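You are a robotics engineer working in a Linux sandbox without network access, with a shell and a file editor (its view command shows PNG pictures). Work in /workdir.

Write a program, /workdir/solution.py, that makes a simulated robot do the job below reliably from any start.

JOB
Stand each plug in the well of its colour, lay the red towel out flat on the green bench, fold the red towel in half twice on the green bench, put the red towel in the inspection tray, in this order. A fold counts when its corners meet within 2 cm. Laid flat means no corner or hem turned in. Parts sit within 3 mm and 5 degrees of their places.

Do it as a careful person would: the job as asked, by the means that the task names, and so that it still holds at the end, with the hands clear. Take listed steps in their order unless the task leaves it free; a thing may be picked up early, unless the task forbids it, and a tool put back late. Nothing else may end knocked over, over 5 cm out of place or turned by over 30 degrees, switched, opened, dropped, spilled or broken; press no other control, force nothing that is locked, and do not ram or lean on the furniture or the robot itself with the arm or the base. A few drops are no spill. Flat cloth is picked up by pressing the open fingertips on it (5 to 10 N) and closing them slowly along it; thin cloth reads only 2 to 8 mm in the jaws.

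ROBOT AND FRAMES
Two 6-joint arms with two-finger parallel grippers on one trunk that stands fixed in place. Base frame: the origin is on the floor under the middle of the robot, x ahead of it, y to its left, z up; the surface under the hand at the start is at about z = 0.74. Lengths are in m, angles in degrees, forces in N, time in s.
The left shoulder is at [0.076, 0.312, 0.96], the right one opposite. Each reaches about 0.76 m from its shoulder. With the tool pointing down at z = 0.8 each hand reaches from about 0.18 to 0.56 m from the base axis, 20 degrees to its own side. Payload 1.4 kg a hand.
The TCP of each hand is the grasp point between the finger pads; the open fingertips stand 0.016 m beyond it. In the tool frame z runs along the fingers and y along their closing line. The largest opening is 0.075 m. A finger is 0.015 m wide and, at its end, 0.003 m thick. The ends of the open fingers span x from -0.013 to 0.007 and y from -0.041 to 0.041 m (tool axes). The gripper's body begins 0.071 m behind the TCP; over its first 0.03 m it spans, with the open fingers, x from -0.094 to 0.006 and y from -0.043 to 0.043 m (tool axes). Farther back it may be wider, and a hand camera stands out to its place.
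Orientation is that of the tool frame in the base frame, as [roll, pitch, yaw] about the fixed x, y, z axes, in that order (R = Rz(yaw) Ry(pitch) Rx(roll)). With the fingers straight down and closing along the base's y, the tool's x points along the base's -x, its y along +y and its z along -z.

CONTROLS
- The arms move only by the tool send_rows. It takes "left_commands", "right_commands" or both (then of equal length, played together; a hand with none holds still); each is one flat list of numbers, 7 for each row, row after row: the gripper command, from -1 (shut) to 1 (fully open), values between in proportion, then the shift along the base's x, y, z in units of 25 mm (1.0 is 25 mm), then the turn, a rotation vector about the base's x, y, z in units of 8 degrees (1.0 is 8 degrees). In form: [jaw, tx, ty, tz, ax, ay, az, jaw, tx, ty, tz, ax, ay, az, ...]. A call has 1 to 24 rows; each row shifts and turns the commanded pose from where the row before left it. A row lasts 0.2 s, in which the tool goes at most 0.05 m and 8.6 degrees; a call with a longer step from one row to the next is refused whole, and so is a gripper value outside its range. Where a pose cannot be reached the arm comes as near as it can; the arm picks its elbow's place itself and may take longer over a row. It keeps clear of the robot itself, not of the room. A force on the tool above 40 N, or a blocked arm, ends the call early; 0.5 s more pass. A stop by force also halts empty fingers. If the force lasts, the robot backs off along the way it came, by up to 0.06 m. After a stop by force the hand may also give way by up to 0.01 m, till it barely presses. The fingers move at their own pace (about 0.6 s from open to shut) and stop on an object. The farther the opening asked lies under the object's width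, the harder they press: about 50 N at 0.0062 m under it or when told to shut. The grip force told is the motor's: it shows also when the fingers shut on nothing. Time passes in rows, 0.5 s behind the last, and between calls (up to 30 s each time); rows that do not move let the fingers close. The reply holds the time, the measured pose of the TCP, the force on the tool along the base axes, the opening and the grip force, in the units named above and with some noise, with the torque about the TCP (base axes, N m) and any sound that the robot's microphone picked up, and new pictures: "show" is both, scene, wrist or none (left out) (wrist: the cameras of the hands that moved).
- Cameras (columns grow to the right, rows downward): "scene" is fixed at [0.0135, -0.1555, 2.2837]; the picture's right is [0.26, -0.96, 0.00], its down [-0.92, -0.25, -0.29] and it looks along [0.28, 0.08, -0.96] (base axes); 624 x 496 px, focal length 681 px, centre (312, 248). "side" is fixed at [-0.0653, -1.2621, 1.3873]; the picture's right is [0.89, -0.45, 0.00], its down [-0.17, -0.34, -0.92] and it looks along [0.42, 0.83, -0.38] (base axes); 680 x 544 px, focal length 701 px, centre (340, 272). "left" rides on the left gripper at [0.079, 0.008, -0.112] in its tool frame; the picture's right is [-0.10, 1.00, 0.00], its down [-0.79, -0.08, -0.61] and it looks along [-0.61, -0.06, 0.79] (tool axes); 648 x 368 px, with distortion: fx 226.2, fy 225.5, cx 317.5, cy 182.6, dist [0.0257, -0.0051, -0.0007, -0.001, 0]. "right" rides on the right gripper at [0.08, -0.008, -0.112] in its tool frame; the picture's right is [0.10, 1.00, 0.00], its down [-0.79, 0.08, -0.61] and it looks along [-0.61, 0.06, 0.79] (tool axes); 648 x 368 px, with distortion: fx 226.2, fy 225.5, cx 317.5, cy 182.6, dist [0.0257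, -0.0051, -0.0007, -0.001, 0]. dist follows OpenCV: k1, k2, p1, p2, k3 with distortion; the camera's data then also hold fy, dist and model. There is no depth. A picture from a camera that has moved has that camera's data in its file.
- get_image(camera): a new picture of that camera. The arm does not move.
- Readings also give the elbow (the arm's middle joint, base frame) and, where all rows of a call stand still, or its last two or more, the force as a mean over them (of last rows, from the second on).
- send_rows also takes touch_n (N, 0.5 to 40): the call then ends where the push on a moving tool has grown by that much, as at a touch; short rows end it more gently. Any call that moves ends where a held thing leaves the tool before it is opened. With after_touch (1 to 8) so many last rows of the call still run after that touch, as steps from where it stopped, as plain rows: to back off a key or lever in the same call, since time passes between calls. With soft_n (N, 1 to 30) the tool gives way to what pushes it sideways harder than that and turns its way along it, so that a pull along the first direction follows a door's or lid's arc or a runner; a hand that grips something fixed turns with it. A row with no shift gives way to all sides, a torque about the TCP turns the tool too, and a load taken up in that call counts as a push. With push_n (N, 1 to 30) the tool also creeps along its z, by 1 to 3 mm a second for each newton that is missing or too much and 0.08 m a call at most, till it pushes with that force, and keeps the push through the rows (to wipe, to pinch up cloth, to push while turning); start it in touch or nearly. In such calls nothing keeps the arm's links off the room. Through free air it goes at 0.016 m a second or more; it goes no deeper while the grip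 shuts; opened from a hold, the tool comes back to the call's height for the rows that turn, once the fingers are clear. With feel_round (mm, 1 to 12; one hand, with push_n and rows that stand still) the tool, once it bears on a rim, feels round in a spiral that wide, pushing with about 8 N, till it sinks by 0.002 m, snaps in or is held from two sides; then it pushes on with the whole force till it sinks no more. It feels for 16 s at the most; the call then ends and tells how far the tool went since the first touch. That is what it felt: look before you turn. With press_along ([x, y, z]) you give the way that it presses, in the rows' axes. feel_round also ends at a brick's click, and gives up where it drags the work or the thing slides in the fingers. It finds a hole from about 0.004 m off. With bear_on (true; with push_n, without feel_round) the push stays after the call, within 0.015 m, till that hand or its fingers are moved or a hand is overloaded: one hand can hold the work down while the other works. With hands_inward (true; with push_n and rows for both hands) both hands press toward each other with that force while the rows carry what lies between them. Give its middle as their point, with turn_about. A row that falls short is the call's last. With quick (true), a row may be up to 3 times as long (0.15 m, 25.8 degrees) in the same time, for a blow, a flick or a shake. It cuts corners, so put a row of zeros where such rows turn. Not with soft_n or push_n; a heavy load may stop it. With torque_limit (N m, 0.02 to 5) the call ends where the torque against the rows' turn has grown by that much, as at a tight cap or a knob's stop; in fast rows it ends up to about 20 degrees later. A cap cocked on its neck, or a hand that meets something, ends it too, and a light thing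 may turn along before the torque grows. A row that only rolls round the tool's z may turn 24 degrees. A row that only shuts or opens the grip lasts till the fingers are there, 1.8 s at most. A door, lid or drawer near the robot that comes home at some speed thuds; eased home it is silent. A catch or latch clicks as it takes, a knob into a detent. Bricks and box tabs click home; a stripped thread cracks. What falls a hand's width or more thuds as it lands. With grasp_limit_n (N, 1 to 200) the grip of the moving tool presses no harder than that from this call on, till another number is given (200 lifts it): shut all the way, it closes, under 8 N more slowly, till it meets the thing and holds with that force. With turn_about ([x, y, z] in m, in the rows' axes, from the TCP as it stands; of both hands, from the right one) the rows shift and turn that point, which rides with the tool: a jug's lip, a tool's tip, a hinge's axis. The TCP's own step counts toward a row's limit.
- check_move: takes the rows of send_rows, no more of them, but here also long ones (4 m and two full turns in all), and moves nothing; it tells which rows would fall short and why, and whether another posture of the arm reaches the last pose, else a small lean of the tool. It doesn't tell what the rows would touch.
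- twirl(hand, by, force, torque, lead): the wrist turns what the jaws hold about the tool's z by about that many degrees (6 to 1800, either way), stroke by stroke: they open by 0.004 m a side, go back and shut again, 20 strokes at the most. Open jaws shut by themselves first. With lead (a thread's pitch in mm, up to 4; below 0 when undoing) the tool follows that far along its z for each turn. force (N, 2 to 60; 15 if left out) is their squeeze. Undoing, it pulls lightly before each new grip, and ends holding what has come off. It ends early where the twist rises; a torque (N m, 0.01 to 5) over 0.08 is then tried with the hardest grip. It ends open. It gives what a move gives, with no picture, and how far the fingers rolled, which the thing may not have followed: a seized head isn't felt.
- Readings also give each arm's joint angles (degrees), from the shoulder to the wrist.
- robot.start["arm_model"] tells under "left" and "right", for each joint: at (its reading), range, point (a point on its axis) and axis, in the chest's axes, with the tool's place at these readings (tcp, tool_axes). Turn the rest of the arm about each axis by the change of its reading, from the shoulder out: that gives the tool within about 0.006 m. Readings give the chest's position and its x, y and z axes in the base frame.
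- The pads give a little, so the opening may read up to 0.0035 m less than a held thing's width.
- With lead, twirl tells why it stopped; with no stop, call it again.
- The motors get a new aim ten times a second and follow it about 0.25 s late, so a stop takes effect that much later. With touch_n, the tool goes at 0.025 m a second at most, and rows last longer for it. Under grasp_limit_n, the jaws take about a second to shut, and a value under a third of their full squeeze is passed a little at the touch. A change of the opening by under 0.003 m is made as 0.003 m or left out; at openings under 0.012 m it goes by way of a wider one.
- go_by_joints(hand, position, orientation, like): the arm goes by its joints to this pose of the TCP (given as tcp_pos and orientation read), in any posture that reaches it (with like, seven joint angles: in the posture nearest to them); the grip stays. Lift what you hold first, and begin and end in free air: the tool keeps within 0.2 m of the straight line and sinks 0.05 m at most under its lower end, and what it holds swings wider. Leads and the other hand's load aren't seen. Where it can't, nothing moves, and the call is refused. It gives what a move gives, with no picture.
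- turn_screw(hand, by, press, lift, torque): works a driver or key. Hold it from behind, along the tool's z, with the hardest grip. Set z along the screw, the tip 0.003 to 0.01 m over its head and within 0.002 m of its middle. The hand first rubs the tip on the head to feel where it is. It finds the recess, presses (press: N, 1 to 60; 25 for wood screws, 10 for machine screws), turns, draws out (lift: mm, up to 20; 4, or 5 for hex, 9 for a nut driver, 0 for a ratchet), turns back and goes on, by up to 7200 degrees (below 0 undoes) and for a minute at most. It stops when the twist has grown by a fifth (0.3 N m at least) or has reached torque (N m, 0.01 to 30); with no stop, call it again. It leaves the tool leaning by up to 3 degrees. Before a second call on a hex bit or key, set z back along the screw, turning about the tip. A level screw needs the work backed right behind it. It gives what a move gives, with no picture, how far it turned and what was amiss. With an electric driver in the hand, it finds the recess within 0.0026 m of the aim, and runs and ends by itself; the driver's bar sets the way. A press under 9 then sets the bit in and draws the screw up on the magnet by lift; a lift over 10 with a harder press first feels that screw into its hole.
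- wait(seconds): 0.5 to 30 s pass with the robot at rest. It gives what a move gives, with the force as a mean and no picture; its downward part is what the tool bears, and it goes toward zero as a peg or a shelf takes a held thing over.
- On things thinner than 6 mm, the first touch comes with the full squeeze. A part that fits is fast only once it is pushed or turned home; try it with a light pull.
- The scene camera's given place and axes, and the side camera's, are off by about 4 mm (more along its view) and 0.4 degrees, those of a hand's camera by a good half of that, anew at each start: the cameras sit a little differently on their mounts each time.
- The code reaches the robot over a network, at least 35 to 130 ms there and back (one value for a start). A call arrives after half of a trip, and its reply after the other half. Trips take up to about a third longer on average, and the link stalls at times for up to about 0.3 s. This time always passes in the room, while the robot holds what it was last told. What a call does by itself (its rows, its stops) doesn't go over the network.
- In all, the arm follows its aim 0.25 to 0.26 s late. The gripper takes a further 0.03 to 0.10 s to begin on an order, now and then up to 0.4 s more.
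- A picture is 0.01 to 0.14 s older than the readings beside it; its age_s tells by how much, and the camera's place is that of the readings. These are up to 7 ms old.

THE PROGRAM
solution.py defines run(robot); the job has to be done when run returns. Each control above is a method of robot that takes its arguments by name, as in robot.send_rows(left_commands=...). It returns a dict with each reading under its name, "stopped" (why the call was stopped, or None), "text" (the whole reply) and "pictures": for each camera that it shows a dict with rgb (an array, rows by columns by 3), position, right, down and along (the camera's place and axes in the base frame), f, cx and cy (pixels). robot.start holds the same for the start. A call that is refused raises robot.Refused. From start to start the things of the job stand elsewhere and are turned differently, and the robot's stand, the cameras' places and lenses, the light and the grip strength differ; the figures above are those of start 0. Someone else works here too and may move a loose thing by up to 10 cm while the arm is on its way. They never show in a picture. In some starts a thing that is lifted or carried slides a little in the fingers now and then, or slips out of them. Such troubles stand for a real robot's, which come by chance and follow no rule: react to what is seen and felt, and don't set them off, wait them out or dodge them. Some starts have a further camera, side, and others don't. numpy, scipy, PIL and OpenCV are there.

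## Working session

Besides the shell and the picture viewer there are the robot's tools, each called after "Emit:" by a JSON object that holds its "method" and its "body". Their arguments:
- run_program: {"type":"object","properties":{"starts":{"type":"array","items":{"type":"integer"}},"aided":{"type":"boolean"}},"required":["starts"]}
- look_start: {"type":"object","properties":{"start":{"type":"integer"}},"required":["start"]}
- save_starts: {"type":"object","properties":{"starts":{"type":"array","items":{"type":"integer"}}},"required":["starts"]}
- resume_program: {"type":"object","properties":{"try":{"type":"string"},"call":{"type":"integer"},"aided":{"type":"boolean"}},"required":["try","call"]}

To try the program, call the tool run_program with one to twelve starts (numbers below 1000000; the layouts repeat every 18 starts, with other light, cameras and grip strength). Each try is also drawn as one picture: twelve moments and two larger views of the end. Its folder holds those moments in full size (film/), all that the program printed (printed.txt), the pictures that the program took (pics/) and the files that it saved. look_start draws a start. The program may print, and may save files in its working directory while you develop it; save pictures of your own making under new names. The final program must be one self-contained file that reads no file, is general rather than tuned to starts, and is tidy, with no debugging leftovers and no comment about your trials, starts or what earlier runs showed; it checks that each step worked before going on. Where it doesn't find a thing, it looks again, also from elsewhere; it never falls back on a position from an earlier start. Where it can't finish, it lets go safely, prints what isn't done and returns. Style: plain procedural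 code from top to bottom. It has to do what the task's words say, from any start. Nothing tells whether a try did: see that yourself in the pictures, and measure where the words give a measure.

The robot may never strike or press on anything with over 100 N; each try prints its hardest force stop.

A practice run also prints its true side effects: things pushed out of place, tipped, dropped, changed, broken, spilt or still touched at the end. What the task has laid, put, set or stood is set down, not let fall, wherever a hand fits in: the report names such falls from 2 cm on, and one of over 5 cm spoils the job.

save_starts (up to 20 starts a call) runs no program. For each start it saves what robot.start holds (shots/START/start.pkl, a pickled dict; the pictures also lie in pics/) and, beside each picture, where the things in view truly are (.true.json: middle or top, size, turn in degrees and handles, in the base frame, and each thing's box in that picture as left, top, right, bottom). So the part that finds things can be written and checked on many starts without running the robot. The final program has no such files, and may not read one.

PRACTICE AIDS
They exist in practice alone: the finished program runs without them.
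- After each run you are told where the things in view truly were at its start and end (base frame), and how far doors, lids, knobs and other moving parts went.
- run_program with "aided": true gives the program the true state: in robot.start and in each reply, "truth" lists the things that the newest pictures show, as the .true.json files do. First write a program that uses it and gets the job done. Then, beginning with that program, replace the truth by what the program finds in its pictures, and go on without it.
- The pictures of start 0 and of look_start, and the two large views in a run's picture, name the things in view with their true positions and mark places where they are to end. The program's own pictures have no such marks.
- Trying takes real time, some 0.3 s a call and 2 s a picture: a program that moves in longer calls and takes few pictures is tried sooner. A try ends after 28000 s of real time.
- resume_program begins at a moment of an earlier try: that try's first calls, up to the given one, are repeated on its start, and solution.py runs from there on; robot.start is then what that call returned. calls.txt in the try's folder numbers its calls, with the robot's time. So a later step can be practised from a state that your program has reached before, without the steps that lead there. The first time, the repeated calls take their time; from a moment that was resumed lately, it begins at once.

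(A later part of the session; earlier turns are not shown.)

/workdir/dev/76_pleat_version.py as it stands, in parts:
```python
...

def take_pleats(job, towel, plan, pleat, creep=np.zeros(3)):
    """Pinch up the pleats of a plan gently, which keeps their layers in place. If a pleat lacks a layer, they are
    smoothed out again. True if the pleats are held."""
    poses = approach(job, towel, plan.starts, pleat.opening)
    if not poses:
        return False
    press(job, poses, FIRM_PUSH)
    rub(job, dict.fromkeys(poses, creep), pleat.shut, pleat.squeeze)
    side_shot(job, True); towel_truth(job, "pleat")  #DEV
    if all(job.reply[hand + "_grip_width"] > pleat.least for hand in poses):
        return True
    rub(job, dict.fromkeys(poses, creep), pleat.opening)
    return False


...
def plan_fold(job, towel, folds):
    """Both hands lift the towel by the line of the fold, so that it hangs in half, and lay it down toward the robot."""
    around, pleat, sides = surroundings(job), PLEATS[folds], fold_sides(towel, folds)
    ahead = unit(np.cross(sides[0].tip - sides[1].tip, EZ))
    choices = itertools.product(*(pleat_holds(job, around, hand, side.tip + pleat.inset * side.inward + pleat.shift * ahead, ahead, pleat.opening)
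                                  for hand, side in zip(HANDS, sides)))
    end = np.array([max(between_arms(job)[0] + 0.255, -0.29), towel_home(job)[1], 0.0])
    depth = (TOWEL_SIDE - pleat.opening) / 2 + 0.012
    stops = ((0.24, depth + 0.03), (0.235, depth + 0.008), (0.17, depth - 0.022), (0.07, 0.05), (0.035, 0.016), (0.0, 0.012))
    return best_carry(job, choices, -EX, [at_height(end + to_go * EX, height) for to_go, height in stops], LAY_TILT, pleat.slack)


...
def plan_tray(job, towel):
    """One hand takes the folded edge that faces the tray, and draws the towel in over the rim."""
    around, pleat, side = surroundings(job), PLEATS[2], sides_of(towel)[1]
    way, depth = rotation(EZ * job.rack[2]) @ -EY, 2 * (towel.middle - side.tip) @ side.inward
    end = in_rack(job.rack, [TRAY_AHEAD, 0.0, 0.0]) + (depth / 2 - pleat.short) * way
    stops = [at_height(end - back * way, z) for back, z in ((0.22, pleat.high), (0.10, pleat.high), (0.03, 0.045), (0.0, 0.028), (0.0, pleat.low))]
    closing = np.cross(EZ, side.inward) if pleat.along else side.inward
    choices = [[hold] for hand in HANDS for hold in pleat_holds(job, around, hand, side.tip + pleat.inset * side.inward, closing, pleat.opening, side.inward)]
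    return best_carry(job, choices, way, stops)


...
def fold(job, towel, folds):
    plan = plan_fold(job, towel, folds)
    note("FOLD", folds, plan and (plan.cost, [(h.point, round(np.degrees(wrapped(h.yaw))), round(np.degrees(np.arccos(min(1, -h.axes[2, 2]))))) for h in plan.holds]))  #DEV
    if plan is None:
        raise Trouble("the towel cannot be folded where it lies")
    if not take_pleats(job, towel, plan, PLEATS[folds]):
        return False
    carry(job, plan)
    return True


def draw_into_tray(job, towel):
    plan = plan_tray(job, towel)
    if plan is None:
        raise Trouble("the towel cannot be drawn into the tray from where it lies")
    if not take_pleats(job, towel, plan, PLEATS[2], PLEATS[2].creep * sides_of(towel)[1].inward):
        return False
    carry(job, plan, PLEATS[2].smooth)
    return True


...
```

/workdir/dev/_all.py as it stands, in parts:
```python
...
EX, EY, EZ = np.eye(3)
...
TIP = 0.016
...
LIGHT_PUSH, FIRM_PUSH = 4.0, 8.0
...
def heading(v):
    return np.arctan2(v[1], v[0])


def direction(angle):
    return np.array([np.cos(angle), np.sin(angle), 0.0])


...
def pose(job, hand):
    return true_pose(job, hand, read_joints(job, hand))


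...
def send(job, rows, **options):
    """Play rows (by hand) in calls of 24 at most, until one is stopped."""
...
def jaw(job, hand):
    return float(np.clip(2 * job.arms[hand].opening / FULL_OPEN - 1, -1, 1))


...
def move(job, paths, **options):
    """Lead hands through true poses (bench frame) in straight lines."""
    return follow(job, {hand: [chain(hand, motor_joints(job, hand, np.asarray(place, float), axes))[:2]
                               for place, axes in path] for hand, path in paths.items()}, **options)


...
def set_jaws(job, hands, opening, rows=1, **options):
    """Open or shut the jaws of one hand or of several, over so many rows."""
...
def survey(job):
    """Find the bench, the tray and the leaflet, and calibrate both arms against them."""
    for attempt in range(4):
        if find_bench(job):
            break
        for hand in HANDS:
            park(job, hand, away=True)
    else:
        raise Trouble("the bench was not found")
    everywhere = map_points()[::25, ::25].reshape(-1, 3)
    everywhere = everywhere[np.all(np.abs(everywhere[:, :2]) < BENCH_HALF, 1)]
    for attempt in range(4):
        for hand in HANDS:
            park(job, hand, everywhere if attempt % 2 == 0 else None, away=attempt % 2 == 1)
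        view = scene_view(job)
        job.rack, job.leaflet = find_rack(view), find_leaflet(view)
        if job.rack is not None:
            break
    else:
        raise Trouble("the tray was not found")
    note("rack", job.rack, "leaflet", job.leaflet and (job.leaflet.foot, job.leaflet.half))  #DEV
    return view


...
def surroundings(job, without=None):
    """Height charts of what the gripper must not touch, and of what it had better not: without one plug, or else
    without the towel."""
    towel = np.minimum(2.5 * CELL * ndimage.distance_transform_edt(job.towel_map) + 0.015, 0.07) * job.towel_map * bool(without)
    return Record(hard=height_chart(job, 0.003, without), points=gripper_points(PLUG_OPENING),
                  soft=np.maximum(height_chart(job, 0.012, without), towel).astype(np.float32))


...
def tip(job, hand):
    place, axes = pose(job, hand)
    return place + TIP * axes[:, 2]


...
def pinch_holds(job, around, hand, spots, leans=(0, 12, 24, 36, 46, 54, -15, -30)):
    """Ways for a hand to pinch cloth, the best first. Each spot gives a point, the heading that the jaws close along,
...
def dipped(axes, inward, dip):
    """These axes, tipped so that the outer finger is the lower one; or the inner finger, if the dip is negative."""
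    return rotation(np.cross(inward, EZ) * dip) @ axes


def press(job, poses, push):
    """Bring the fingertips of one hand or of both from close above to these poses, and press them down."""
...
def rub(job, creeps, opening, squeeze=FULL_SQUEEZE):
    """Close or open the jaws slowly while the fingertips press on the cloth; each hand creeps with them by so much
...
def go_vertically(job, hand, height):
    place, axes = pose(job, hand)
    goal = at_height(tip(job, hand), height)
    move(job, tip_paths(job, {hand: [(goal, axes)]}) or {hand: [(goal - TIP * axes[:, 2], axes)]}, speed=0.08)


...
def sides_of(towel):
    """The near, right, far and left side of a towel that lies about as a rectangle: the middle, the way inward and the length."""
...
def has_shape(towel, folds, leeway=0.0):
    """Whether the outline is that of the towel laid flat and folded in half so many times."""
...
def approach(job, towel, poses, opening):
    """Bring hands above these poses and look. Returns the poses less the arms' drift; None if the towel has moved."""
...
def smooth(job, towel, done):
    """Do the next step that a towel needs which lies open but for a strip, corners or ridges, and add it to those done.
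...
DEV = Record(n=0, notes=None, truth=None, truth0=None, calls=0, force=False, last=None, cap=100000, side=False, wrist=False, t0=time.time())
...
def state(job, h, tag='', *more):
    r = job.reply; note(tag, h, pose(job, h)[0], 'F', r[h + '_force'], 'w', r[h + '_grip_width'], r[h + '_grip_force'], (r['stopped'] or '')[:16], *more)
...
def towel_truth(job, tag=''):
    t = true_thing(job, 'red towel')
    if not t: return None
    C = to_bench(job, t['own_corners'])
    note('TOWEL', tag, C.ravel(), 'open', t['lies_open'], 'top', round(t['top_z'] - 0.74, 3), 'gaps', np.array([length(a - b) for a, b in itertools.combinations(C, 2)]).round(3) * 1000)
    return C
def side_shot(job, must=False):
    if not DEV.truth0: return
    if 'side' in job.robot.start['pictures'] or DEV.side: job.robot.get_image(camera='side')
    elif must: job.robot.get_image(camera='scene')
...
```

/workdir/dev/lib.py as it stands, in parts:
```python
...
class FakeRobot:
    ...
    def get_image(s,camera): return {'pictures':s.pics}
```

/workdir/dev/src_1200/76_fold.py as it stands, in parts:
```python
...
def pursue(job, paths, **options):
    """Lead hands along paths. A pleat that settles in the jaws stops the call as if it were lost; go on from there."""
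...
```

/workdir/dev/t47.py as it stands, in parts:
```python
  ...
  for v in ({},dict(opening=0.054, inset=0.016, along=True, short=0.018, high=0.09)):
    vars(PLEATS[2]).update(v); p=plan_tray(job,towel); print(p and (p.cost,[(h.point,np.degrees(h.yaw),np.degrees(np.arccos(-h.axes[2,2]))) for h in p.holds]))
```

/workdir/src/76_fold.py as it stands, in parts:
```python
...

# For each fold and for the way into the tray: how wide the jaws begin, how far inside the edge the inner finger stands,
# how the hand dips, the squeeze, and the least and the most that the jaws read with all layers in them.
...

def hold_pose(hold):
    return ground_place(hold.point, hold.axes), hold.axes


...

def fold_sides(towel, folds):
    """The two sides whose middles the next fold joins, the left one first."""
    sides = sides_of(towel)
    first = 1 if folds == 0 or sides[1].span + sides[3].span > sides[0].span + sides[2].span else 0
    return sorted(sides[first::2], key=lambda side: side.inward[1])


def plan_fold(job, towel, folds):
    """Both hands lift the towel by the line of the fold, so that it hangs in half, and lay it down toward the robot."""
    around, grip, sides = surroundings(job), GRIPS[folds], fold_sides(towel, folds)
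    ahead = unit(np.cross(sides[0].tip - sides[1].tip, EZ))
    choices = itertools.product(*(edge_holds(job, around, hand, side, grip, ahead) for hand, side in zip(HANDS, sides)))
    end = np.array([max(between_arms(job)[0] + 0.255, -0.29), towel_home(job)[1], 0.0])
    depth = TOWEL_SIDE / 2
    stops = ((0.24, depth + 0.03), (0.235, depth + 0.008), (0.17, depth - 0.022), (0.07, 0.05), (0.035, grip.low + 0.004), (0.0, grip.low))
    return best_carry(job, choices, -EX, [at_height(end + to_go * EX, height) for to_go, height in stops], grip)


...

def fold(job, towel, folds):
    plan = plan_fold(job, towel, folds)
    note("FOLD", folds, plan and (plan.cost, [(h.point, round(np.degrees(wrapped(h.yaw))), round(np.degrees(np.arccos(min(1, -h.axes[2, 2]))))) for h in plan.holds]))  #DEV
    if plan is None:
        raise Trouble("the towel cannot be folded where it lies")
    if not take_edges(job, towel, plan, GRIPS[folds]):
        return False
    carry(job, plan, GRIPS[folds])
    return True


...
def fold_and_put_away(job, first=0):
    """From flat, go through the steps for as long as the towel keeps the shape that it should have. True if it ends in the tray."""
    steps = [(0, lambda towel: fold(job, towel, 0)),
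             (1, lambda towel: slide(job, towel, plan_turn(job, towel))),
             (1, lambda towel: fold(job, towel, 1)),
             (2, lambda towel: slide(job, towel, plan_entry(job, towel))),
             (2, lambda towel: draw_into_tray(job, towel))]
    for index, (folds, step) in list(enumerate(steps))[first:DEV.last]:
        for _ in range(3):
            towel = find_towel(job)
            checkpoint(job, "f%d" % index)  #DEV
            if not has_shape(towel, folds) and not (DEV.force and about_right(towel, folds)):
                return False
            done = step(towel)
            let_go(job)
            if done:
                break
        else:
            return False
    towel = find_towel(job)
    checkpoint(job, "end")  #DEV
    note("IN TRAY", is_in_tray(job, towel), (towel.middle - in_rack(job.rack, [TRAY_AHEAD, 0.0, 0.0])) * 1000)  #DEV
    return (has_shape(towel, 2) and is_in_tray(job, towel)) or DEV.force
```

```bash
cd /workdir; cat src/00_head.py src/40_motion.py dev/devtools.py dev/batch_tail.py dev/towel_exp.py dev/t11_body.py
```

```text
"""Stand six plugs in their wells, then flatten a towel, fold it twice and lay it in the tray.

All places are kept in the bench frame: origin in the middle of the bench top, x away from
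the robot, y to its left, z up. Lengths are in m.
"""
import itertools
from types import SimpleNamespace as Record

import cv2
import numpy as np
from scipy import ndimage
from scipy.optimize import least_squares

EX, EY, EZ = np.eye(3)
HANDS = ("left", "right")

# The things of the job.
BENCH_Z = 0.74
BENCH_HALF = np.array([0.3497, 0.4593])
BENCH_BEVEL = 0.0012
RACK_TOP = 0.024
RACK_HALF = np.array([0.0385, 0.1203])
WELLS_MIDDLE = np.array([0.0078, 0.0019, 0.0])
WELL_PITCH = 0.040
WELL_FLOOR = 0.008
TRAY_FLOOR = 0.004
TRAY_AHEAD = 0.161
TRAY_HALF = 0.119
COLOURS = ("white", "yellow", "orange", "green", "blue", "black")
FOOT_RADIUS = {colour: 0.009 + 0.0015 * i for i, colour in enumerate(COLOURS)}
FOOT_TOP = 0.020
PLUG_TOP = 0.056
PLUG_ROW = ([-0.012, -0.112, 0.0], [0.012, 0.112, WELL_FLOOR + PLUG_TOP])
HANDLE_RADIUS = 0.0072
LYING_HEIGHT = 0.0095
LYING_TILT = dict(zip(COLOURS, np.radians([93, 96, 97, 100, 100, 94])))
TOWEL_SIDE = 0.352

# The robot.
ARM_BASE = {"left": np.array([0.06, 0.3, 0.96]), "right": np.array([0.06, -0.3, 0.96])}
SHOULDER_OUT, UPPER_ARM, FOREARM, WRIST = 0.02, 0.264, 0.2523, 0.074
FOREARM_BEND = np.radians(13.76)
TCP_FROM_WRIST = np.array([0.044, 0.0, 0.1665])
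JOINT_RANGE = np.radians([[-148, 148], [-88, 118], [22, 175], [-88, 88], [-88, 88], [-118, 118]])
SLAB = ([-0.10, -0.43, 0.797], [0.16, 0.43, 0.86])
POST = ([-0.14, -0.05, 0.0], [-0.02, 0.05, 2.0])
FULL_OPEN = 0.075
TIP = 0.016

# Handling the plugs.
GRIP_HEIGHT = 0.045
PLUG_OPENING = 0.030
CARRY_RISE = 0.09
RELAY_COST = 3.0
HOLDS = list(itertools.product(HANDS, (0, 12, 24, 36, 46, 54, 60, -15, -30, -42, -48)))
TOUCH = 12.0

# Handling the towel.
CLOTH_LEAST = 0.0007
LONGEST_HANG = 0.47
LIGHT_PUSH, FIRM_PUSH = 4.0, 8.0
FULL_SQUEEZE = 200
SLIDE_OPENING = 0.070
CORNER_MISSING = 0.011
SPAN_SHORT = 0.022

# The map of the bench: x down the rows, y along the columns.
CELL = 0.002
MAP_HALF = BENCH_HALF + 0.10


class Trouble(Exception):
    """A step of the job could not be done."""


class Slipped(Exception):
    """A hand has lost what it held."""


# ---------------------------------------------------------------- moving

def finger_corners(opening, side):
    """Corners of a hull round one finger, in the tool frame."""
    levels = ((TIP, -0.010, 0.003), (-0.064, -0.094, 0.027))
    return np.array([[x, side * (opening / 2 + y), z] for z, back, thick in levels
                     for x in (back, 0.006) for y in (0.0, thick)])


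def arm_balls(job, hand, q, opening=FULL_OPEN):
    """Middles and radii of balls that cover the hand and the arm, in the bench frame."""
    place, axes, (shoulder, elbow, wrist, cuff) = chain(hand, q)
    half = opening / 2
    tool = np.array([[-0.002, side * (half + 0.002), 0.008, 0.009] for side in (-1, 1)]
                    + [[-0.018, side * (half + 0.006), -0.022, 0.022] for side in (-1, 1)]
                    + [[x, side * (half + 0.010), -0.056, 0.020] for side in (-1, 1) for x in (-0.008, -0.044, -0.078)]
                    + [[-0.044, 0, -0.085, 0.056], [-0.044, 0, -0.140, 0.036], [0.030, 0, -0.125, 0.020],
                       [0.085, 0, -0.117, 0.028]])
    motor = cuff + 0.055 * unit(np.cross(cuff - wrist, np.cross(EZ, direction(q[0]))))
    links = [motor, cuff, (cuff + wrist) / 2, *np.linspace(wrist, elbow, 6), *np.linspace(elbow, shoulder, 5)[1:]]
    middles = np.vstack([place + tool[:, :3] @ axes.T, links])
    return (middles - job.origin) @ job.frame, np.r_[tool[:, 3], 0.04, 0.045, 0.06, [0.045] * 5, 0.06, [0.045] * 4]


def arm_mask(job, view, hand):
    """The pixels of a view that an arm may cover."""
    mask = np.zeros(view.light.shape, np.uint8)
    for middle, radius in zip(*arm_balls(job, hand, read_joints(job, hand), job.reply[hand + "_grip_width"])):
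        depth = (middle - view.place) @ view.axes[:, 2]
        if depth > 0.4 * length(middle - view.place):
            size = view.focal[0] * (1.15 * radius + 0.015) * length(middle - view.place) / depth ** 2
            cv2.circle(mask, tuple(np.round(project(view, middle)).astype(int).tolist()), int(size), 1, -1)
    return mask > 0


def stand_mask(job, view):
    """The pixels of a view that the slab under the arms covers."""
    return shape_mask(view, (np.array(list(itertools.product(*np.transpose(SLAB)))) - job.origin) @ job.frame)


def box_distance(points, low, high):
    return length(np.maximum(np.maximum(low - points, points - high), 0))


def leaflet_distance(job, points):
    if job.leaflet is None:
        return np.ones(np.shape(points)[:-1])
    local = (points - job.leaflet.foot) @ job.leaflet.axes
    return box_distance(local, [0, -job.leaflet.half, -0.2], [0.3, job.leaflet.half, 0.315])


def fixed_distance(job, points):
    """Distance of points from the robot's own stand, from the leaflet and from the row of plugs once it is complete."""
    in_base = points @ job.frame.T + job.origin
    distances = [box_distance(in_base, *SLAB), box_distance(in_base, *POST), leaflet_distance(job, points)]
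    if len(job.seated) == len(COLOURS):
        distances.append(box_distance((points - in_rack(job.rack, WELLS_MIDDLE)) @ rotation(EZ * job.rack[2]), *PLUG_ROW))
    return np.min(distances, 0)


def arm_gap(balls, others):
    return (length(balls[0][:, None] - others[0]) - balls[1][:, None] - others[1]).min()


def room(job, hand, q, opening=FULL_OPEN, other=None):
    """Least gap between this arm and the stand, the leaflet and the other arm."""
    middles, radii = arm_balls(job, hand, q, opening)
    gap = (fixed_distance(job, middles) - radii)[:-2].min()
    return gap if other is None else min(gap, arm_gap((middles, radii), other))


def other_hand(hand):
    return HANDS[1 - HANDS.index(hand)]


def is_holding(job, hand):
    return job.arms[hand].least_width > 0


def other_balls(job, hand):
    return arm_balls(job, other_hand(hand), read_joints(job, other_hand(hand)))


def send(job, rows, **options):
    """Play rows (by hand) in calls of 24 at most, until one is stopped."""
    count = len(next(iter(rows.values())))
    show = options.pop("show", None)
    for first in range(0, count, 24):
        commands = {hand + "_commands": np.ravel(steps[first:first + 24]).tolist() for hand, steps in rows.items()}
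        last = {"show": show} if show and first + 24 >= count else {}
        job.reply = job.robot.send_rows(**commands, **options, **last)
        for hand in HANDS:
            if job.reply[hand + "_grip_width"] < job.arms[hand].least_width:
                job.arms[hand].least_width = -1.0
                raise Slipped("it slipped out of the %s hand" % hand)
        if job.reply["stopped"]:
            return False
    return True


def jaw(job, hand):
    return float(np.clip(2 * job.arms[hand].opening / FULL_OPEN - 1, -1, 1))


def follow(job, paths, speed=0.15, rest=0, **options):
    """Lead hands through poses of the motors (base frame) in straight lines, in step with each other."""
    rows = {hand: [] for hand in paths}
    here = {hand: read_pose(job.reply, hand) for hand in paths}
    for goals in zip(*paths.values()):
        goals = dict(zip(paths, goals))
        steps = {hand: np.r_[(goals[hand][0] - here[hand][0]) / 0.025,
                             np.degrees(rotation_vector(goals[hand][1] @ here[hand][1].T)) / 8] for hand in paths}
        count = max(1, *(int(np.ceil(max(length(step[:3]) / (8 * speed), length(step[3:]) / min(1.0, 8 * speed))))
                         for step in steps.values()))
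        for hand in paths:
            rows[hand] += [[jaw(job, hand), *steps[hand] / count]] * count
        here = goals
    for hand in paths:
        rows[hand] += [[jaw(job, hand), 0, 0, 0, 0, 0, 0]] * rest
    return send(job, rows, **options)


def move(job, paths, **options):
    """Lead hands through true poses (bench frame) in straight lines."""
    return follow(job, {hand: [chain(hand, motor_joints(job, hand, np.asarray(place, float), axes))[:2]
                               for place, axes in path] for hand, path in paths.items()}, **options)


def shift(job, hand, by, **options):
    place, axes = read_pose(job.reply, hand)
    return follow(job, {hand: [(place + job.frame @ by, axes)]}, **options)


def set_jaws(job, hands, opening, rows=1, **options):
    """Open or shut the jaws of one hand or of several, over so many rows."""
    steps = {}
    for hand in [hands] if isinstance(hands, str) else hands:
        before = 2 * job.reply[hand + "_grip_width"] / FULL_OPEN - 1
        job.arms[hand].opening, job.arms[hand].least_width = opening, -1.0
        steps[hand] = [[value, 0, 0, 0, 0, 0, 0] for value in np.linspace(min(before, 1), jaw(job, hand), rows + 1)[1:]]
    return send(job, steps, **options)


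def joint_path(job, hand, goal, height):
    """Joint angles from here to the goal with the fingertips at least so high, clear of everything; or None."""
    here, other = read_joints(job, hand), other_balls(job, hand)
    opening = job.reply[hand + "_grip_width"]

    def raised(q, by):
        place, axes, _ = chain(hand, q)
        return joints_for(hand, place + by * EZ, axes)

    def tip_height(q):
        return chain(hand, q)[0][2] - TIP - job.origin[2]

    wanted = min(0.015, room(job, hand, here, opening, other) - 0.003, room(job, hand, goal, opening, other) - 0.003)
    lowest = min(height, tip_height(here), tip_height(goal)) - 0.01
    folded = lambda q: np.r_[q[0], FOLDED[1:5], q[5]]
    for stops in ([], [raised((here + goal) / 2, 0.05)], [raised(here, 0.06), raised(goal, 0.06)],
                  [raised(here, 0.14), raised(goal, 0.14)], [folded((here + goal) / 2)], [folded(here), folded(goal)]):
        stops = [here, *stops, goal]
        path = []
        for a, b in zip(stops, stops[1:]):
            turn = np.degrees(max(np.abs(b - a).max(), length(rotation_vector(chain(hand, b)[1] @ chain(hand, a)[1].T))))
            path += list(np.linspace(a, b, 2 + int(max(turn / 7.5, length(chain(hand, b)[0] - chain(hand, a)[0]) / 0.036)))[1:])
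        if all(slack(q) > min(0, slack(here)) and tip_height(q) > lowest and room(job, hand, q, opening, other) > wanted
               for q in path):
            return path
    return None


def swing(job, hand, goal, height=0.10, beside=False, **options):
    """Go through free air to these joint angles. The other arm makes way, unless this one is to work beside it."""
    path = joint_path(job, hand, goal, height)
    tight = path is None or min(arm_gap(arm_balls(job, hand, q), other_balls(job, hand)) for q in path) < 0.05
    if tight and not beside and not is_holding(job, other_hand(hand)):
        park(job, other_hand(hand), away=True)
        path = joint_path(job, hand, goal, height)
    if path is None:
        raise Trouble("the %s arm has no clear way" % hand)
    return follow(job, {hand: [chain(hand, q)[:2] for q in path]}, **{"speed": 0.22, **options})


def travel(job, hand, place, axes, height=0.10, beside=False, **options):
    """Go to a pose by way of free air: up, across and down."""
    here, held = pose(job, hand)
    if here[2] - TIP < height - 0.01:
        move(job, {hand: [(at_height(here, height + TIP), held)]})
    if place[2] - TIP >= height - 0.01:
        return swing(job, hand, motor_joints(job, hand, place, axes), height, beside, **options)
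    swing(job, hand, motor_joints(job, hand, at_height(place, height + TIP), axes), height, beside)
    return move(job, {hand: [(place, axes)]}, **options)


FOLDED = np.radians([0, -28, 118, 82, 0, 0])


def covered_share(job, hand, q, points):
    """The share of these points that the arm would hide from the scene camera."""
    middles, radii = arm_balls(job, hand, q)
    sights = unit(points - job.scene.place)
    off = length(np.cross(sights[:, None], middles - job.scene.place))
    return np.mean(np.any(off < 1.15 * radii + 0.02, 1))


def park(job, hand, keep_in_view=None, away=False):
    """Fold the arm out of the way of the other one, or out of the scene camera's sight of some points."""
    here = read_joints(job, hand)
    if keep_in_view is not None and covered_share(job, hand, here, keep_in_view) == 0:
        return
    outward = 1 if hand == "left" else -1
    choices = [np.r_[np.radians(turn) * outward, FOLDED[1:]] for turn in ([75] if away else range(-60, 136, 15))]
    cost = lambda q: abs(q[0] - here[0]) + (0 if away else 300 * covered_share(job, hand, q, keep_in_view))
    place, axes = pose(job, hand)
    if place[2] < 0.10:
        move(job, {hand: [(at_height(place, 0.11), axes)]})
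    for q in sorted(choices, key=cost):
        if np.abs(q - here).max() < 0.05:
            return
        path = joint_path(job, hand, q, 0.10)
        if path is not None:
            follow(job, {hand: [chain(hand, step)[:2] for step in path]}, speed=0.22)
            return


import pickle, os, sys, time
DEV = Record(n=0, notes=None, truth=None, truth0=None, calls=0, force=False, last=None, cap=100000, side=False, wrist=False, t0=time.time())
def note(*a):
    if DEV.notes is None:
        DEV.notes = open('notes.txt', 'w') if os.path.exists('calls.txt') or '/runs/' in os.getcwd() else sys.stdout
    with np.printoptions(precision=3, suppress=True, linewidth=200):
        print('[%d]' % DEV.calls, *[round(float(x), 4) if isinstance(x, (float, np.floating)) else x for x in a], file=DEV.notes, flush=True)
def dev_view(job, name, view, picture):
    if '/runs/' not in os.getcwd(): return
    DEV.n += 1
    os.makedirs('v', exist_ok=True)
    d = {k: v for k, v in vars(view).items() if k not in ('rgb', 'soft', 'light', 'bench', 'wood', 'red', 'hidden', 'shades')}
    d['png'] = cv2.imencode('.png', np.asarray(picture['rgb'])[..., ::-1])[1]
    d['hid'] = cv2.imencode('.png', (view.hidden > 0.5).astype(np.uint8))[1]; d.pop('gripper', None); d.update(rack=job.rack, leaflet=job.leaflet and vars(job.leaflet), truth0=DEV.truth0)
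    d.update(truth=DEV.truth, origin=job.origin, frame=job.frame, calls=DEV.calls, name=name)
    pickle.dump(d, open('v/%03d_%s.pkl' % (DEV.n, name), 'wb'))
    view.tag = DEV.n
class Spy:
    def __init__(s, robot):
        s._r = robot; s.start = robot.start; s.Refused = robot.Refused; DEV.truth = DEV.truth0 = robot.start.get('truth')
    def __getattr__(s, name):
        f = getattr(s._r, name)
        def g(**kw):
            DEV.calls += 1
            if DEV.calls > DEV.cap: note('CAP'); DEV.cap = 100000; raise Trouble('cap') if False else SystemError('call cap')
            r = f(**kw)
            if r.get('pictures'): DEV.truth = r.get('truth')
            if r.get('stopped') and 'touch' not in r['stopped']: note('STOP', r['stopped'][:110])
            for k in r:
                if 'sound' in k or 'heard' in k: note('SOUND', k, r[k])
            return r
        return g
def true_thing(job, name):
    found = [t for t in DEV.truth or [] if t['name'] == name]
    return found[-1] if found else None
def true_frame(truth, frame):
    b = [t for t in truth if t['name'] == 'green bench' and 'top' in t][0]
    yaw = heading(frame[:, 0]); y = np.radians(b['yaw']); y += np.round((yaw - y) / (np.pi / 2)) * np.pi / 2
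    return np.array(b['top']), rotation(EZ * y)
def to_bench(job, p):
    o, f = true_frame(DEV.truth0, job.frame) if DEV.truth0 else (job.origin, job.frame)
    return (np.asarray(p, float) - o) @ f
def checkpoint(job, name):
    note('CHECKPOINT', name, 'call', DEV.calls, 'clock', job.reply.get('clock'))
    pickle.dump(({k: v for k, v in vars(job).items() if k not in ('robot', 'reply')}, DEV.calls), open('state_%s.pkl' % name, 'wb'))
def restore(robot, path):
    d, DEV.calls = pickle.load(open(path, 'rb'))
    job = Record(robot=robot, **d)
    job.reply = robot.wait(seconds=0.5); DEV.calls = int(open('/workdir/dev/call%d.txt' % start_number()).read())
    for h in HANDS:
        if job.reply[h + '_grip_width'] > 0.015: job.arms[h].opening = job.reply[h + '_grip_width']; job.arms[h].least_width = -1.0
    return job
def state(job, h, tag='', *more):
    r = job.reply; note(tag, h, pose(job, h)[0], 'F', r[h + '_force'], 'w', r[h + '_grip_width'], r[h + '_grip_force'], (r['stopped'] or '')[:16], *more)
def true_plug(job, colour):
    t = true_thing(job, colour + ' setting plug')
    return t and (to_bench(job, t['centre']), t['tilt'])
def check_plug(job, colour, fit, foot=None):
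    t = true_plug(job, colour)
    note('  plug', colour, fit and round(float(fit.score), 2), fit and t and (fit.foot + 0.028 * fit.up - t[0]) * 1000, t, fit and np.degrees(np.arccos(fit.up[2])), '' if foot is None else (fit.foot - foot) * 1000)
def check_held(job, hand, colour, view, grip, fit):
    t = true_plug(job, colour)
    note('  held', colour, 'w', job.reply[hand + '_grip_width'], round(float(fit.score), 2), t and ((view.tool[0] + view.tool[1] @ grip + 0.028 * EZ - t[0]) * 1000, (fit.foot + 0.028 * EZ - t[0]) * 1000, t[1]), 'drift', drift(job, hand, view) * 1000)
def towel_truth(job, tag=''):
    t = true_thing(job, 'red towel')
    if not t: return None
    C = to_bench(job, t['own_corners'])
    note('TOWEL', tag, C.ravel(), 'open', t['lies_open'], 'top', round(t['top_z'] - 0.74, 3), 'gaps', np.array([length(a - b) for a, b in itertools.combinations(C, 2)]).round(3) * 1000)
    return C
def side_shot(job, must=False):
    if not DEV.truth0: return
    if 'side' in job.robot.start['pictures'] or DEV.side: job.robot.get_image(camera='side')
    elif must: job.robot.get_image(camera='scene')
def start_number():
    import re
    return int(re.findall(r'start(\d+)', os.getcwd())[-1])

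def about_right(towel, folds):
    return fills_rectangle(towel) and 0.8 < towel.area / TOWEL_SIDE ** 2 * 2 ** folds < 1.15
def toss_plugs(job):
    """dev only: throw the plugs that stand in the towel's way off the bench, by the truth"""
    look_at_bench(job)
    for colour in COLOURS:
        t = true_plug(job, colour)
        if t and t[1] < 15: job.plugs[colour] = Record(foot=at_height(t[0], float(tray_height(job, t[0]))), up=EZ)
    for colour in list(job.plugs):
        plug = job.plugs[colour]
        takes = ways_to_hold(job, surroundings(job, colour), colour, plug.foot, plug.up, HOLDS, range(0, 360, 30))
        job.plugs.pop(colour)
        if not takes or (plug.foot[1] < -0.2 and tray_height(job, plug.foot) == 0): continue
        hold = min(takes.values(), key=lambda h: h.cost); hand = hold.hand
        place = grip_place(colour, plug.foot, EZ, hold.axes); job.arms[hand].opening = 0.04
        try:
            travel(job, hand, place + 0.08 * EZ, hold.axes)
            move(job, {hand: [(place, hold.axes)]}, rest=1); set_jaws(job, hand, 0.0)
            park(job, hand, away=True); set_jaws(job, hand, 0.04)
        except Trouble as e: note('toss', e)
    job.seated = set(COLOURS)
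    job.plugs = {c: Record(foot=well_place(job.rack, c) + WELL_FLOOR * EZ, up=EZ) for c in COLOURS}
_run = run
def run(robot):
    global seat_plugs, unseen_plugs
    n = start_number()
    DEV.force = True
    variants(n)
    if DEV.toss: seat_plugs, unseen_plugs = toss_plugs, lambda job: []
    note('VARIANT', [vars(p) for p in GRIPS])
    try: _run(robot)
    except SystemError as e: print(e)
    except Exception:
        import traceback; traceback.print_exc(); note('CRASH', traceback.format_exc()[-600:])
def look(job,tag,wrist=False):
    view=look_at_bench(job); C=towel_truth(job,tag); side_shot(job); view.mask=job.towel_map
    if wrist:
        mid=at_height(map_place(np.argwhere(job.towel_map).mean(0)),0.0)
        h=min(HANDS,key=lambda h:length(arm_base(job,h)-mid)); out=heading(mid-arm_base(job,h))
        P=eased(job,h,*upright(job,h,mid+0.2*EZ-0.03*direction(out),out))
        if P: travel(job,h,*P,rest=1); hand_view(job,h)
    job.towel_map=job.towel_map&False
    return C,view
def resume(robot):
    spec=[l.split() for l in open('/workdir/dev/resume.txt') if l.split() and l.split()[0].endswith('start%d'%start_number())][-1]
    return restore(Spy(robot),'/workdir/runs/%s/state_%s.pkl'%(spec[0],spec[1])),spec[2:]
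def run(robot):
    job,args=resume(robot)
    DEV.force='force' in args
    if args[0]=='flat':
        flatten(job); first=0
        if 'only' in args: return
    else: first=int(args[0])
    for a in args:
        if "=" in a: exec(a,globals())
    note('RESULT',fold_and_put_away(job,first))
```

```bash
cd /workdir; cp src/76_fold.py dev/76_G_version.py; python3 - <<'E'
s=open('dev/76_pleat_version.py').read()
a=s.index('# For each fold'); b=s.index('def hold_pose')
s=s[:a]+'''# For each fold and for the way into the tray: how wide the jaws begin, their squeeze, the least and the most that
# they read with all layers flat between them, and how far inside the edge the pleat is taken.
PLEATS = (Record(opening=0.030, squeeze=25, least=0.0012, most=0.02, inset=0.014, shift=0.002, slack=0.002, lean=0, creep=0.0, dip=0.0),
          Record(opening=0.072, squeeze=25, least=0.003, most=0.008, inset=0.013, shift=0.001, slack=0.004, lean=36, creep=0.0, dip=0.0),
          Record(opening=0.040, squeeze=25, least=0.003, most=0.03, inset=0.008, along=False, short=0.030, high=0.07, low=0.012, creep=0.5, dip=0.10, slack=0.0))
LAY_TILT = np.radians(46)


def pleat_holds(job, around, hand, point, closing, pleat, least_lean=0, facing=None):
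    """Ways to pinch up a pleat across a line through a point, with all leans that will do."""
    spot = Record(point=point, closing=heading(closing), facing=heading(closing if facing is None else facing), opening=pleat.opening, cost=0.0)
    holds = [hold for lean in (0, 12, 22, 30, 38, 46, 54) if lean >= least_lean for hold in pinch_holds(job, around, hand, [spot], [lean])]
    return [Record(**{**vars(hold), "axes": dipped(hold.axes, closing, pleat.dip)}) for hold in holds]


'''+s[b:]
a=s.index('def take_pleats'); b=s.index('def fold_sides')
s=s[:a]+'''def take_pleats(job, towel, plan, pleat):
    """Pinch up the pleats of a plan gently, which keeps their layers in place. If a pleat lacks a layer or has jammed,
    they are smoothed out again. True if the pleats are held."""
    poses = approach(job, towel, plan.starts, pleat.opening)
    if not poses:
        return False
    creeps = {hold.hand: pleat.creep * direction(hold.closing) for hold in plan.holds}
    press(job, poses, FIRM_PUSH)
    rub(job, creeps, 0.0, pleat.squeeze)
    side_shot(job, True); towel_truth(job, "pleat"); [job.robot.get_image(camera=hand) for hand in poses if DEV.wrist]  #DEV
    if all(pleat.least < job.reply[hand + "_grip_width"] < pleat.most for hand in poses):
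        return True
    rub(job, creeps, pleat.opening)
    return False


def carry(job, plan, smooth=None):
    """Lift the pleats that the hands hold, lead them along a plan's paths and let go."""
    hands, across = list(plan.paths), np.cross(EZ, direction(plan.holds[0].closing))
    offsets = {hand: (pose(job, hand)[0] - plan.starts[hand][0]) @ across * across for hand in hands}
    heights = np.array([place[2] + TIP * axes[2, 2] for place, axes in plan.paths[hands[0]]])
    top = np.flatnonzero(heights > heights.max() - 0.002)[-1] + 1
    for part, rest in ((slice(top), 5), (slice(top, None), 1)):
        pursue(job, {hand: [(place + offsets[hand], axes) for place, axes in plan.paths[hand][part]] for hand in hands}, speed=0.08, rest=rest)
        [state(job, hand, "  carried", tip(job, hand), np.degrees(np.arcsin(pose(job, hand)[1][:, 2] @ plan.way))) for hand in hands]  #DEV
        side_shot(job, True); towel_truth(job, "carried")  #DEV
    if smooth:
        send(job, {hand: [[jaw(job, hand), 0, 0, 0, 0, 0, 0]] * 5 for hand in hands}, push_n=FIRM_PUSH, press_along=[0, 0, -1])
        rub(job, dict.fromkeys(hands, -smooth.creep * plan.way), smooth.opening + 0.01)
        return go_vertically(job, hands[0], 0.07)
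    set_jaws(job, hands, 0.016, rows=2)
    ends = {hand: pose(job, hand) for hand in hands}
    move(job, {hand: [(place + 0.02 * plan.way + up * EZ, axes) for up in (0.012, 0.07)] for hand, (place, axes) in ends.items()}, speed=0.06)


'''+s[b:]
s=s.replace('def plan_fold(job, towel, folds):','def plan_fold(job, towel, folds, pleat=None):')
s=s.replace('around, pleat, sides = surroundings(job), PLEATS[folds], fold_sides(towel, folds)','around, pleat, sides = surroundings(job), pleat or PLEATS[folds], fold_sides(towel, folds)')
s=s.replace('+ pleat.shift * ahead, ahead, pleat.opening)','+ pleat.shift * ahead, ahead, pleat, pleat.lean * (hand == "right"))')
s=s.replace('closing, pleat.opening, side.inward)]','closing, pleat, 0, side.inward)]')
s=s.replace('''def fold(job, towel, folds):
    plan = plan_fold(job, towel, folds)
''','''def fold(job, towel, folds, attempt):
    pleat = Record(**{**vars(PLEATS[folds]), "opening": PLEATS[folds].opening - 0.006 * attempt * folds})
    plan = plan_fold(job, towel, folds, pleat)
''').replace('take_pleats(job, towel, plan, PLEATS[folds])','take_pleats(job, towel, plan, pleat)')
s=s.replace('PLEATS[2], PLEATS[2].creep * sides_of(towel)[1].inward)','PLEATS[2])').replace('carry(job, plan, PLEATS[2].smooth)','carry(job, plan, PLEATS[2])')
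s=s.replace('fold(job, towel, 0)),','fold(job, towel, 0, attempt)),').replace('fold(job, towel, 1)),','fold(job, towel, 1, attempt)),').replace('        for _ in range(3):\n            towel = find_towel','        for attempt in range(4):\n            towel = find_towel')
s=s.replace('if not has_shape(towel, folds) and not (DEV','if folds and not has_shape(towel, folds) and not (DEV')
open('src/76_fold.py','w').write(s)
E
sed -i 's/GRIPS/PLEATS/' dev/batch_tail.py
dev/go.sh t11_body.py 068_start41 s181 181 0 force; grep -n "fold(job, towel" src/*.py
```

```text
2561 solution.py
resume 068_start41 call 181
src/75_slide.py:161:        if is_flat(towel, 1 + 0.1 * len(done)) and plan_fold(job, towel, 0):
src/76_fold.py:97:def plan_fold(job, towel, folds, pleat=None):
src/76_fold.py:144:def fold(job, towel, folds, attempt):
src/76_fold.py:146:    plan = plan_fold(job, towel, folds, pleat)
src/76_fold.py:168:    steps = [(0, lambda towel: fold(job, towel, 0, attempt)),
src/76_fold.py:170:             (1, lambda towel: fold(job, towel, 1, attempt)),
```

Emit:
{"method": "resume_program", "body": {"try": "068_start41", "call": 181, "aided": true}}

```text
start 41: the program ran to its end; ended at 592 s after 141 calls; force stops 0; side effects: kt white on the floor; kt yellow on the floor; kt orange on the floor; kt green on the floor; kt blue on the floor; kt black on the floor; picture: runs/070_start41/film.png
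truly, at the start (base frame, m): white setting plug middle [0.359, 0.187, 0.768], turned -33.0 degrees; yellow setting plug middle [0.316, 0.2, 0.768], turned -112.0 degrees; orange setting plug middle [0.542, 0.149, 0.768], turned 27.0 degrees; green setting plug middle [0.463, 0.13, 0.768], turned -95.0 degrees; blue setting plug middle [0.477, 0.247, 0.768], turned -91.0 degrees; black setting plug middle [0.356, 0.131, 0.768], turned -125.0 degrees; red towel middle [0.462, -0.087, 0.76], its own corners [[0.484, -0.096, 0.741], [0.523, -0.2, 0.755], [0.392, -0.033, 0.741], [0.467, 0.024, 0.741]], 21% lying open; green bench top [0.598, -0.18, 0.74], turned -90.0 degrees; inspection tray top [0.497, -0.47, 0.744], turned -90.0 degrees; inspection tray middle [0.458, -0.47, 0.752], turned -90.0 degrees
truly, at the end (base frame, m): yellow setting plug middle [0.302, 0.302, 0.01], turned 57.0 degrees; red towel middle [0.488, -0.448, 0.75], its own corners [[0.558, -0.35, 0.76], [0.566, -0.376, 0.76], [0.571, -0.362, 0.752], [0.535, -0.381, 0.752]], 26% lying open; green bench top [0.598, -0.18, 0.74], turned -90.0 degrees; inspection tray top [0.497, -0.47, 0.744], turned -90.0 degrees; inspection tray middle [0.458, -0.47, 0.752], turned -90.0 degrees
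```

```bash
cd /workdir; cut -c1-220 runs/070_start41/notes.txt | grep -v wrong; cat dev/tw.py dev/wv.py
```

```text
[183] TOWEL look [-0.325  0.347  0.001  0.028  0.299  0.001 -0.019 -0.048  0.001 -0.371  0.     0.001] open 0.99 top 0.008 gaps [356. 500. 350. 350. 499. 355.]
[184] CHECKPOINT f0 call 184 clock 333.1
[184] FOLD 0 (np.float64(1.2168901483578611), [(array([-0.148,  0.31 ,  0.   ]), -98, 0), (array([-0.193, -0.008,  0.   ]), 82, 0)])
[187] view left agree 16 surprise 0.2 [-0.15  -0.183  0.445] [0.08  0.091 0.028]
[190] view right agree 30 surprise 0.5 [-0.585  0.107  0.575] [0.02  0.08  0.044]
[200] pinched left [-0.148  0.314  0.017] F [-1.5, -1.0, 9.1] w 0.0022 23.8  [-0.148  0.314  0.001]
[200] pinched right [-0.191 -0.011  0.017] F [1.5, 2.3, 10.0] w 0.0 16.5  [-0.191 -0.011  0.001]
[201] TOWEL pleat [-0.309  0.348  0.001  0.016  0.302  0.001 -0.024 -0.046  0.001 -0.361 -0.001  0.004] open 0.94 top 0.01 gaps [328. 486. 353. 350. 484. 340.]
[202] pinched left [-0.144  0.314  0.017] F [-2.4, 0.2, 9.2] w 0.0298 0.1  [-0.144  0.314  0.001]
[202] pinched right [-0.188 -0.012  0.017] F [0.2, 1.7, 10.3] w 0.0298 0.1  [-0.187 -0.012  0.001]
[207] TOWEL look [-0.318  0.347  0.001  0.019  0.299  0.001 -0.024 -0.048  0.001 -0.37   0.004  0.001] open 0.97 top 0.008 gaps [340. 492. 347. 350. 488. 350.]
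[208] CHECKPOINT f0 call 208 clock 371.1
[208] FOLD 0 (np.float64(1.192580992436687), [(array([-0.149,  0.309,  0.   ]), -98, 0), (array([-0.194, -0.01 ,  0.   ]), 82, 0)])
[211] view left agree 16 surprise 0.2 [-0.07  -0.189  0.311] [0.133 0.03  0.06 ]
[214] view right agree 30 surprise 0.5 [-0.456  0.125  0.282] [0.016 0.119 0.067]
[219] pinched left [-0.148  0.312  0.016] F [-3.4, -1.1, 9.8] w 0.0025 24.8  [-0.148  0.312  0.   ]
[219] pinched right [-0.194 -0.014  0.017] F [-0.2, 0.2, 9.0] w 0.0025 25.0  [-0.194 -0.014  0.001]
[220] TOWEL pleat [-0.308  0.346  0.001  0.012  0.3    0.001 -0.039 -0.051  0.001 -0.359 -0.001  0.005] open 0.92 top 0.014 gaps [323. 480. 351. 355. 478. 324.]
[222]   carried left [-0.049  0.337  0.208] F [-0.6, -0.1, 0.3] w 0.0025 24.3  [-0.038  0.337  0.196] -45.667
[222]   carried right [-0.049  0.012  0.21 ] F [0.5, -0.4, 1.2] w 0.0025 25.1  [-0.038  0.013  0.199] -45.799
[223] TOWEL carried [-0.043  0.348  0.032 -0.034  0.339  0.041 -0.038 -0.006  0.046 -0.052  0.     0.035] open 0.12 top 0.208 gaps [ 16. 354. 348. 345. 340.  19.]
[225]   carried left [-0.285  0.336  0.024] F [0.9, -1.1, -1.1] w 0.0025 24.8  [-0.275  0.337  0.012] -39.2031
[225]   carried right [-0.285  0.013  0.026] F [0.0, 0.4, -2.1] w 0.0025 24.6  [-0.275  0.013  0.013] -38.2435
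[226] TOWEL carried [-0.141  0.349  0.001 -0.112  0.345  0.001 -0.125 -0.003  0.001 -0.153  0.03   0.001] open 0.49 top 0.022 gaps [ 29. 352. 319. 348. 318.  43.]
[233] TOWEL look [-0.141  0.349  0.001 -0.112  0.345  0.001 -0.125 -0.003  0.001 -0.153  0.03   0.001] open 0.49 top 0.015 gaps [ 29. 352. 319. 348. 318.  43.]
[234] CHECKPOINT f1 call 234 clock 419.7
[234] SHAPE 1 0.487 [171.283 172.637 350.34  353.182] 9.2966
[237] view left agree 17 surprise 0.2 [-0.035 -0.017 -0.039] [-0.01  -0.077  0.087]
[240] view right agree 30 surprise 0.3 [-0.065  0.027 -0.105] [-0.086 -0.002 -0.115]
[249] slide 2.3038 {'left': np.float64(0.0019321701463565072), 'right': np.float64(0.0017614969560154764)}
[251] slid left [-0.056  0.18   0.03 ] F [0.8, -1.1, 7.5] w 0.0701 0.0 
[251] slid right [-0.281  0.176  0.018] F [-0.9, -2.4, 5.0] w 0.0698 0.3 
[257] TOWEL look [ 0.015  0.123  0.001  0.012  0.094  0.001 -0.34   0.087  0.001 -0.306  0.119  0.001] open 0.5 top 0.013 gaps [ 29. 357. 321. 352. 319.  47.]
[258] CHECKPOINT f2 call 258 clock 461.1
[258] SHAPE 1 0.483 [166.645 172.328 353.08  354.069] 10.6303
[258] FOLD 1 (np.float64(7.996115851172562), [(array([-0.169,  0.248,  0.   ]), -86, 22), (array([-0.159,  0.104,  0.   ]), 94, 38)])
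[261] view left agree 11 surprise 0.0 [ 0.001 -0.    -0.025] [ 0.007  0.014 -0.003]
[264] view right agree 57 surprise 1.9 [-0.419 -0.062 -0.056] [-0.342  0.133  0.082]
[274] pinched left [-0.165  0.245  0.018] F [1.1, 0.9, 10.4] w 0.0047 26.3  [-0.164  0.239  0.004]
[274] pinched right [-0.155  0.108  0.018] F [0.5, -1.6, 9.7] w 0.0062 22.8  [-0.155  0.119  0.006]
[275] TOWEL pleat [-0.011  0.123  0.001 -0.016  0.095  0.001 -0.303  0.088  0.001 -0.271  0.123  0.001] open 0.4 top 0.033 gaps [ 28. 294. 260. 287. 257.  47.]
[277]   carried left [-0.053  0.245  0.187] F [0.2, 0.4, 0.3] w 0.0043 25.2  [-0.043  0.239  0.176] -41.6285
[277]   carried right [-0.049  0.099  0.181] F [0.1, 0.5, 1.8] w 0.0031 24.4  [-0.04   0.108  0.172] -35.7317
[278] TOWEL carried [-0.018  0.112  0.017 -0.006  0.097  0.036 -0.031  0.103  0.018 -0.021  0.137  0.039] open 0.08 top 0.194 gaps [27. 16. 33. 31. 43. 41.]
[280]   carried left [-0.284  0.242  0.024] F [1.3, -1.4, -2.0] w 0.0043 25.2  [-0.274  0.238  0.012] -37.0653
[280]   carried right [-0.283  0.114  0.026] F [0.8, -0.7, -1.9] w 0.0031 24.3  [-0.275  0.122  0.015] -28.5968
[281] TOWEL carried [-0.124  0.104  0.001 -0.135  0.093  0.009 -0.138  0.091  0.01  -0.152  0.129  0.011] open 0.24 top 0.031 gaps [17. 21. 39.  4. 40. 41.]
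[288] TOWEL look [-0.123  0.104  0.001 -0.135  0.093  0.008 -0.137  0.091  0.01  -0.152  0.128  0.011] open 0.25 top 0.029 gaps [18. 21. 39.  3. 39. 40.]
[289] CHECKPOINT f3 call 289 clock 529.5
[289] SHAPE 2 0.243 [162.786 169.591 182.215 187.917] 18.5484
[292] view right agree 27 surprise 0.1 [-0.042 -0.125 -0.291] [-0.063 -0.021  0.012]
[296] slide 0.0 {'right': np.float64(0.0030443191056390845)}
[298] slid right [-0.1   -0.009  0.019] F [2.3, 2.7, 7.8] w 0.0701 0.0 
[301] TOWEL look [-0.031  0.085  0.002 -0.02   0.073  0.008 -0.018  0.071  0.009 -0.054  0.053  0.009] open 0.25 top 0.03 gaps [17. 20. 40.  3. 39. 40.]
[302] CHECKPOINT f4 call 302 clock 559.5
[302] SHAPE 2 0.243 [159.283 171.069 181.99  190.43 ] 18.4222
[305] view right agree 58 surprise 0.1 [-0.219  0.118 -0.109] [-0.015  0.023  0.055]
[309] pinched right [-0.084 -0.072  0.019] F [-3.7, -2.1, 9.8] w 0.0102 19.1  [-0.081 -0.071  0.003]
[310] TOWEL pleat [-0.037  0.091  0.001 -0.026  0.08   0.008 -0.023  0.078  0.009 -0.058  0.058  0.009] open 0.25 top 0.034 gaps [17. 21. 40.  4. 39. 40.]
[312]   carried right [-0.103 -0.245  0.082] F [-3.0, 0.8, 0.2] w 0.0022 23.8  [-0.1   -0.243  0.067] -6.2128
[313] TOWEL carried [-0.046 -0.08   0.001 -0.036 -0.102  0.015 -0.034 -0.094  0.011 -0.068 -0.111  0.011] open 0.22 top 0.093 gaps [28. 21. 39.  9. 33. 38.]
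[314]   carried right [-0.102 -0.348  0.028] F [-3.8, 1.4, 1.2] w 0.0022 23.9  [-0.098 -0.346  0.012] -5.7453
[315] TOWEL carried [-0.041 -0.17   0.021 -0.033 -0.197  0.022 -0.028 -0.182  0.012 -0.064 -0.201  0.012] open 0.25 top 0.055 gaps [28. 20. 40. 19. 33. 41.]
[317] pinched right [-0.102 -0.351  0.026] F [-3.5, 8.0, 9.8] w 0.0496 0.1  [-0.099 -0.348  0.011]
[321] TOWEL look [-0.04  -0.17   0.02  -0.032 -0.196  0.02  -0.027 -0.182  0.012 -0.063 -0.201  0.012] open 0.26 top 0.038 gaps [27. 19. 39. 17. 32. 41.]
[322] CHECKPOINT end call 322 clock 591.3
[322] IN TRAY True [-7.527 24.004  0.   ]
[322] SHAPE 2 0.253 [166.689 171.599 183.634 196.115] 16.3259
[322] RESULT True
# tw.py RUN [cams] [cols] [size] [first] [last]: crops round the red towel
import cv2,glob,sys,numpy as np,os
a=sys.argv[1:]+[None]*6
r=a[0] if '_' in a[0] else sorted(os.listdir('/workdir/runs'))[-int(a[0])]; pat=a[1] or 'side,scene,left,right'; cols=int(a[2] or 6); S=int(a[3] or 250)
fs=sorted((f for p in pat.split(',') for f in glob.glob(f'/workdir/runs/{r}/pics/*{p}.png') if '/000_' not in f),key=lambda f:int(os.path.basename(f).split('_')[0]))
fs=fs[int(a[4] or 0):int(a[5]) if a[5] else None]; ims=[]
for f in fs:
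    i=cv2.imread(f); g=i.astype(np.float32); red=(g[...,2]-g[...,1]-np.abs(g[...,1]-g[...,0]))/(g.sum(2)+30)>0.13
    n,l,st,_=cv2.connectedComponentsWithStats(cv2.morphologyEx(red.astype(np.uint8),cv2.MORPH_CLOSE,np.ones((9,9))))
    if n>1:
        x,y,w,h,_=st[1+np.argmax(st[1:,4])]; s=max(w,h,150)*1.25; c=(x+w/2,y+h/2)
    else: s=max(i.shape[:2]); c=(i.shape[1]/2,i.shape[0]/2)
    k=S/s; o=cv2.warpAffine(cv2.GaussianBlur(i,(0,0),max(0.01,0.35/k if k<1 else 0.01)),np.array([[k,0,S/2-k*c[0]],[0,k,S/2-k*c[1]]]),(S,S),flags=cv2.INTER_CUBIC)
    cv2.putText(o,os.path.basename(f)[:-4],(2,12),0,0.45,(255,0,255),1); ims.append(o)
cols=min(cols,len(ims)); out=np.zeros((-(-len(ims)//cols)*S,cols*S,3),np.uint8)
for k,i in enumerate(ims): out[k//cols*S:(k//cols+1)*S,k%cols*S:(k%cols+1)*S]=i
cv2.imwrite('/workdir/dev/a.png',out); print(len(ims))
# wv.py cols width start:from-to[:cam] ...: stored views
import sys,glob,pickle,cv2,numpy as np
cols=int(sys.argv[1]); W=int(sys.argv[2]); ims=[]
for a in sys.argv[3:]:
    a=a.split(':'); r=glob.glob('/workdir/runs/*%s'%a[0])[-1] if '_' in a[0] else sorted(glob.glob('/workdir/runs/*_start%s'%a[0]))[-1]
    lo,hi=map(int,a[1].split('-'))
    for f in sorted(glob.glob(r+'/v/*.pkl')):
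        v=pickle.load(open(f,'rb'))
        if lo<=v['calls']<=hi and (len(a)<3 or v['name'][0] in a[2]):
            i=cv2.imdecode(v['png'],1)
            if v['name']=='scene':
                c=(np.array([-0.15,0.05,0])-v['place'])@v['axes']; c=c[:2]/c[2]*v['focal']+v['centre']
                i=cv2.getRectSubPix(i,(440,250),tuple(map(float,c)))
            else: i=i[0:270,80:560]
            o=cv2.resize(i,(W,W*9//16),interpolation=cv2.INTER_CUBIC); cv2.putText(o,'%s %s %d'%(r.split('start')[1],v['name'],v['calls']),(2,14),0,0.5,(255,0,255),1); ims.append(o)
H=W*9//16; cols=min(cols,len(ims)); out=np.zeros((-(-len(ims)//cols)*H,cols*W,3),np.uint8)
for k,i in enumerate(ims): out[k//cols*H:(k//cols+1)*H,k%cols*W:(k%cols+1)*W]=i
cv2.imwrite('/workdir/dev/a.png',out); print(len(ims))
```

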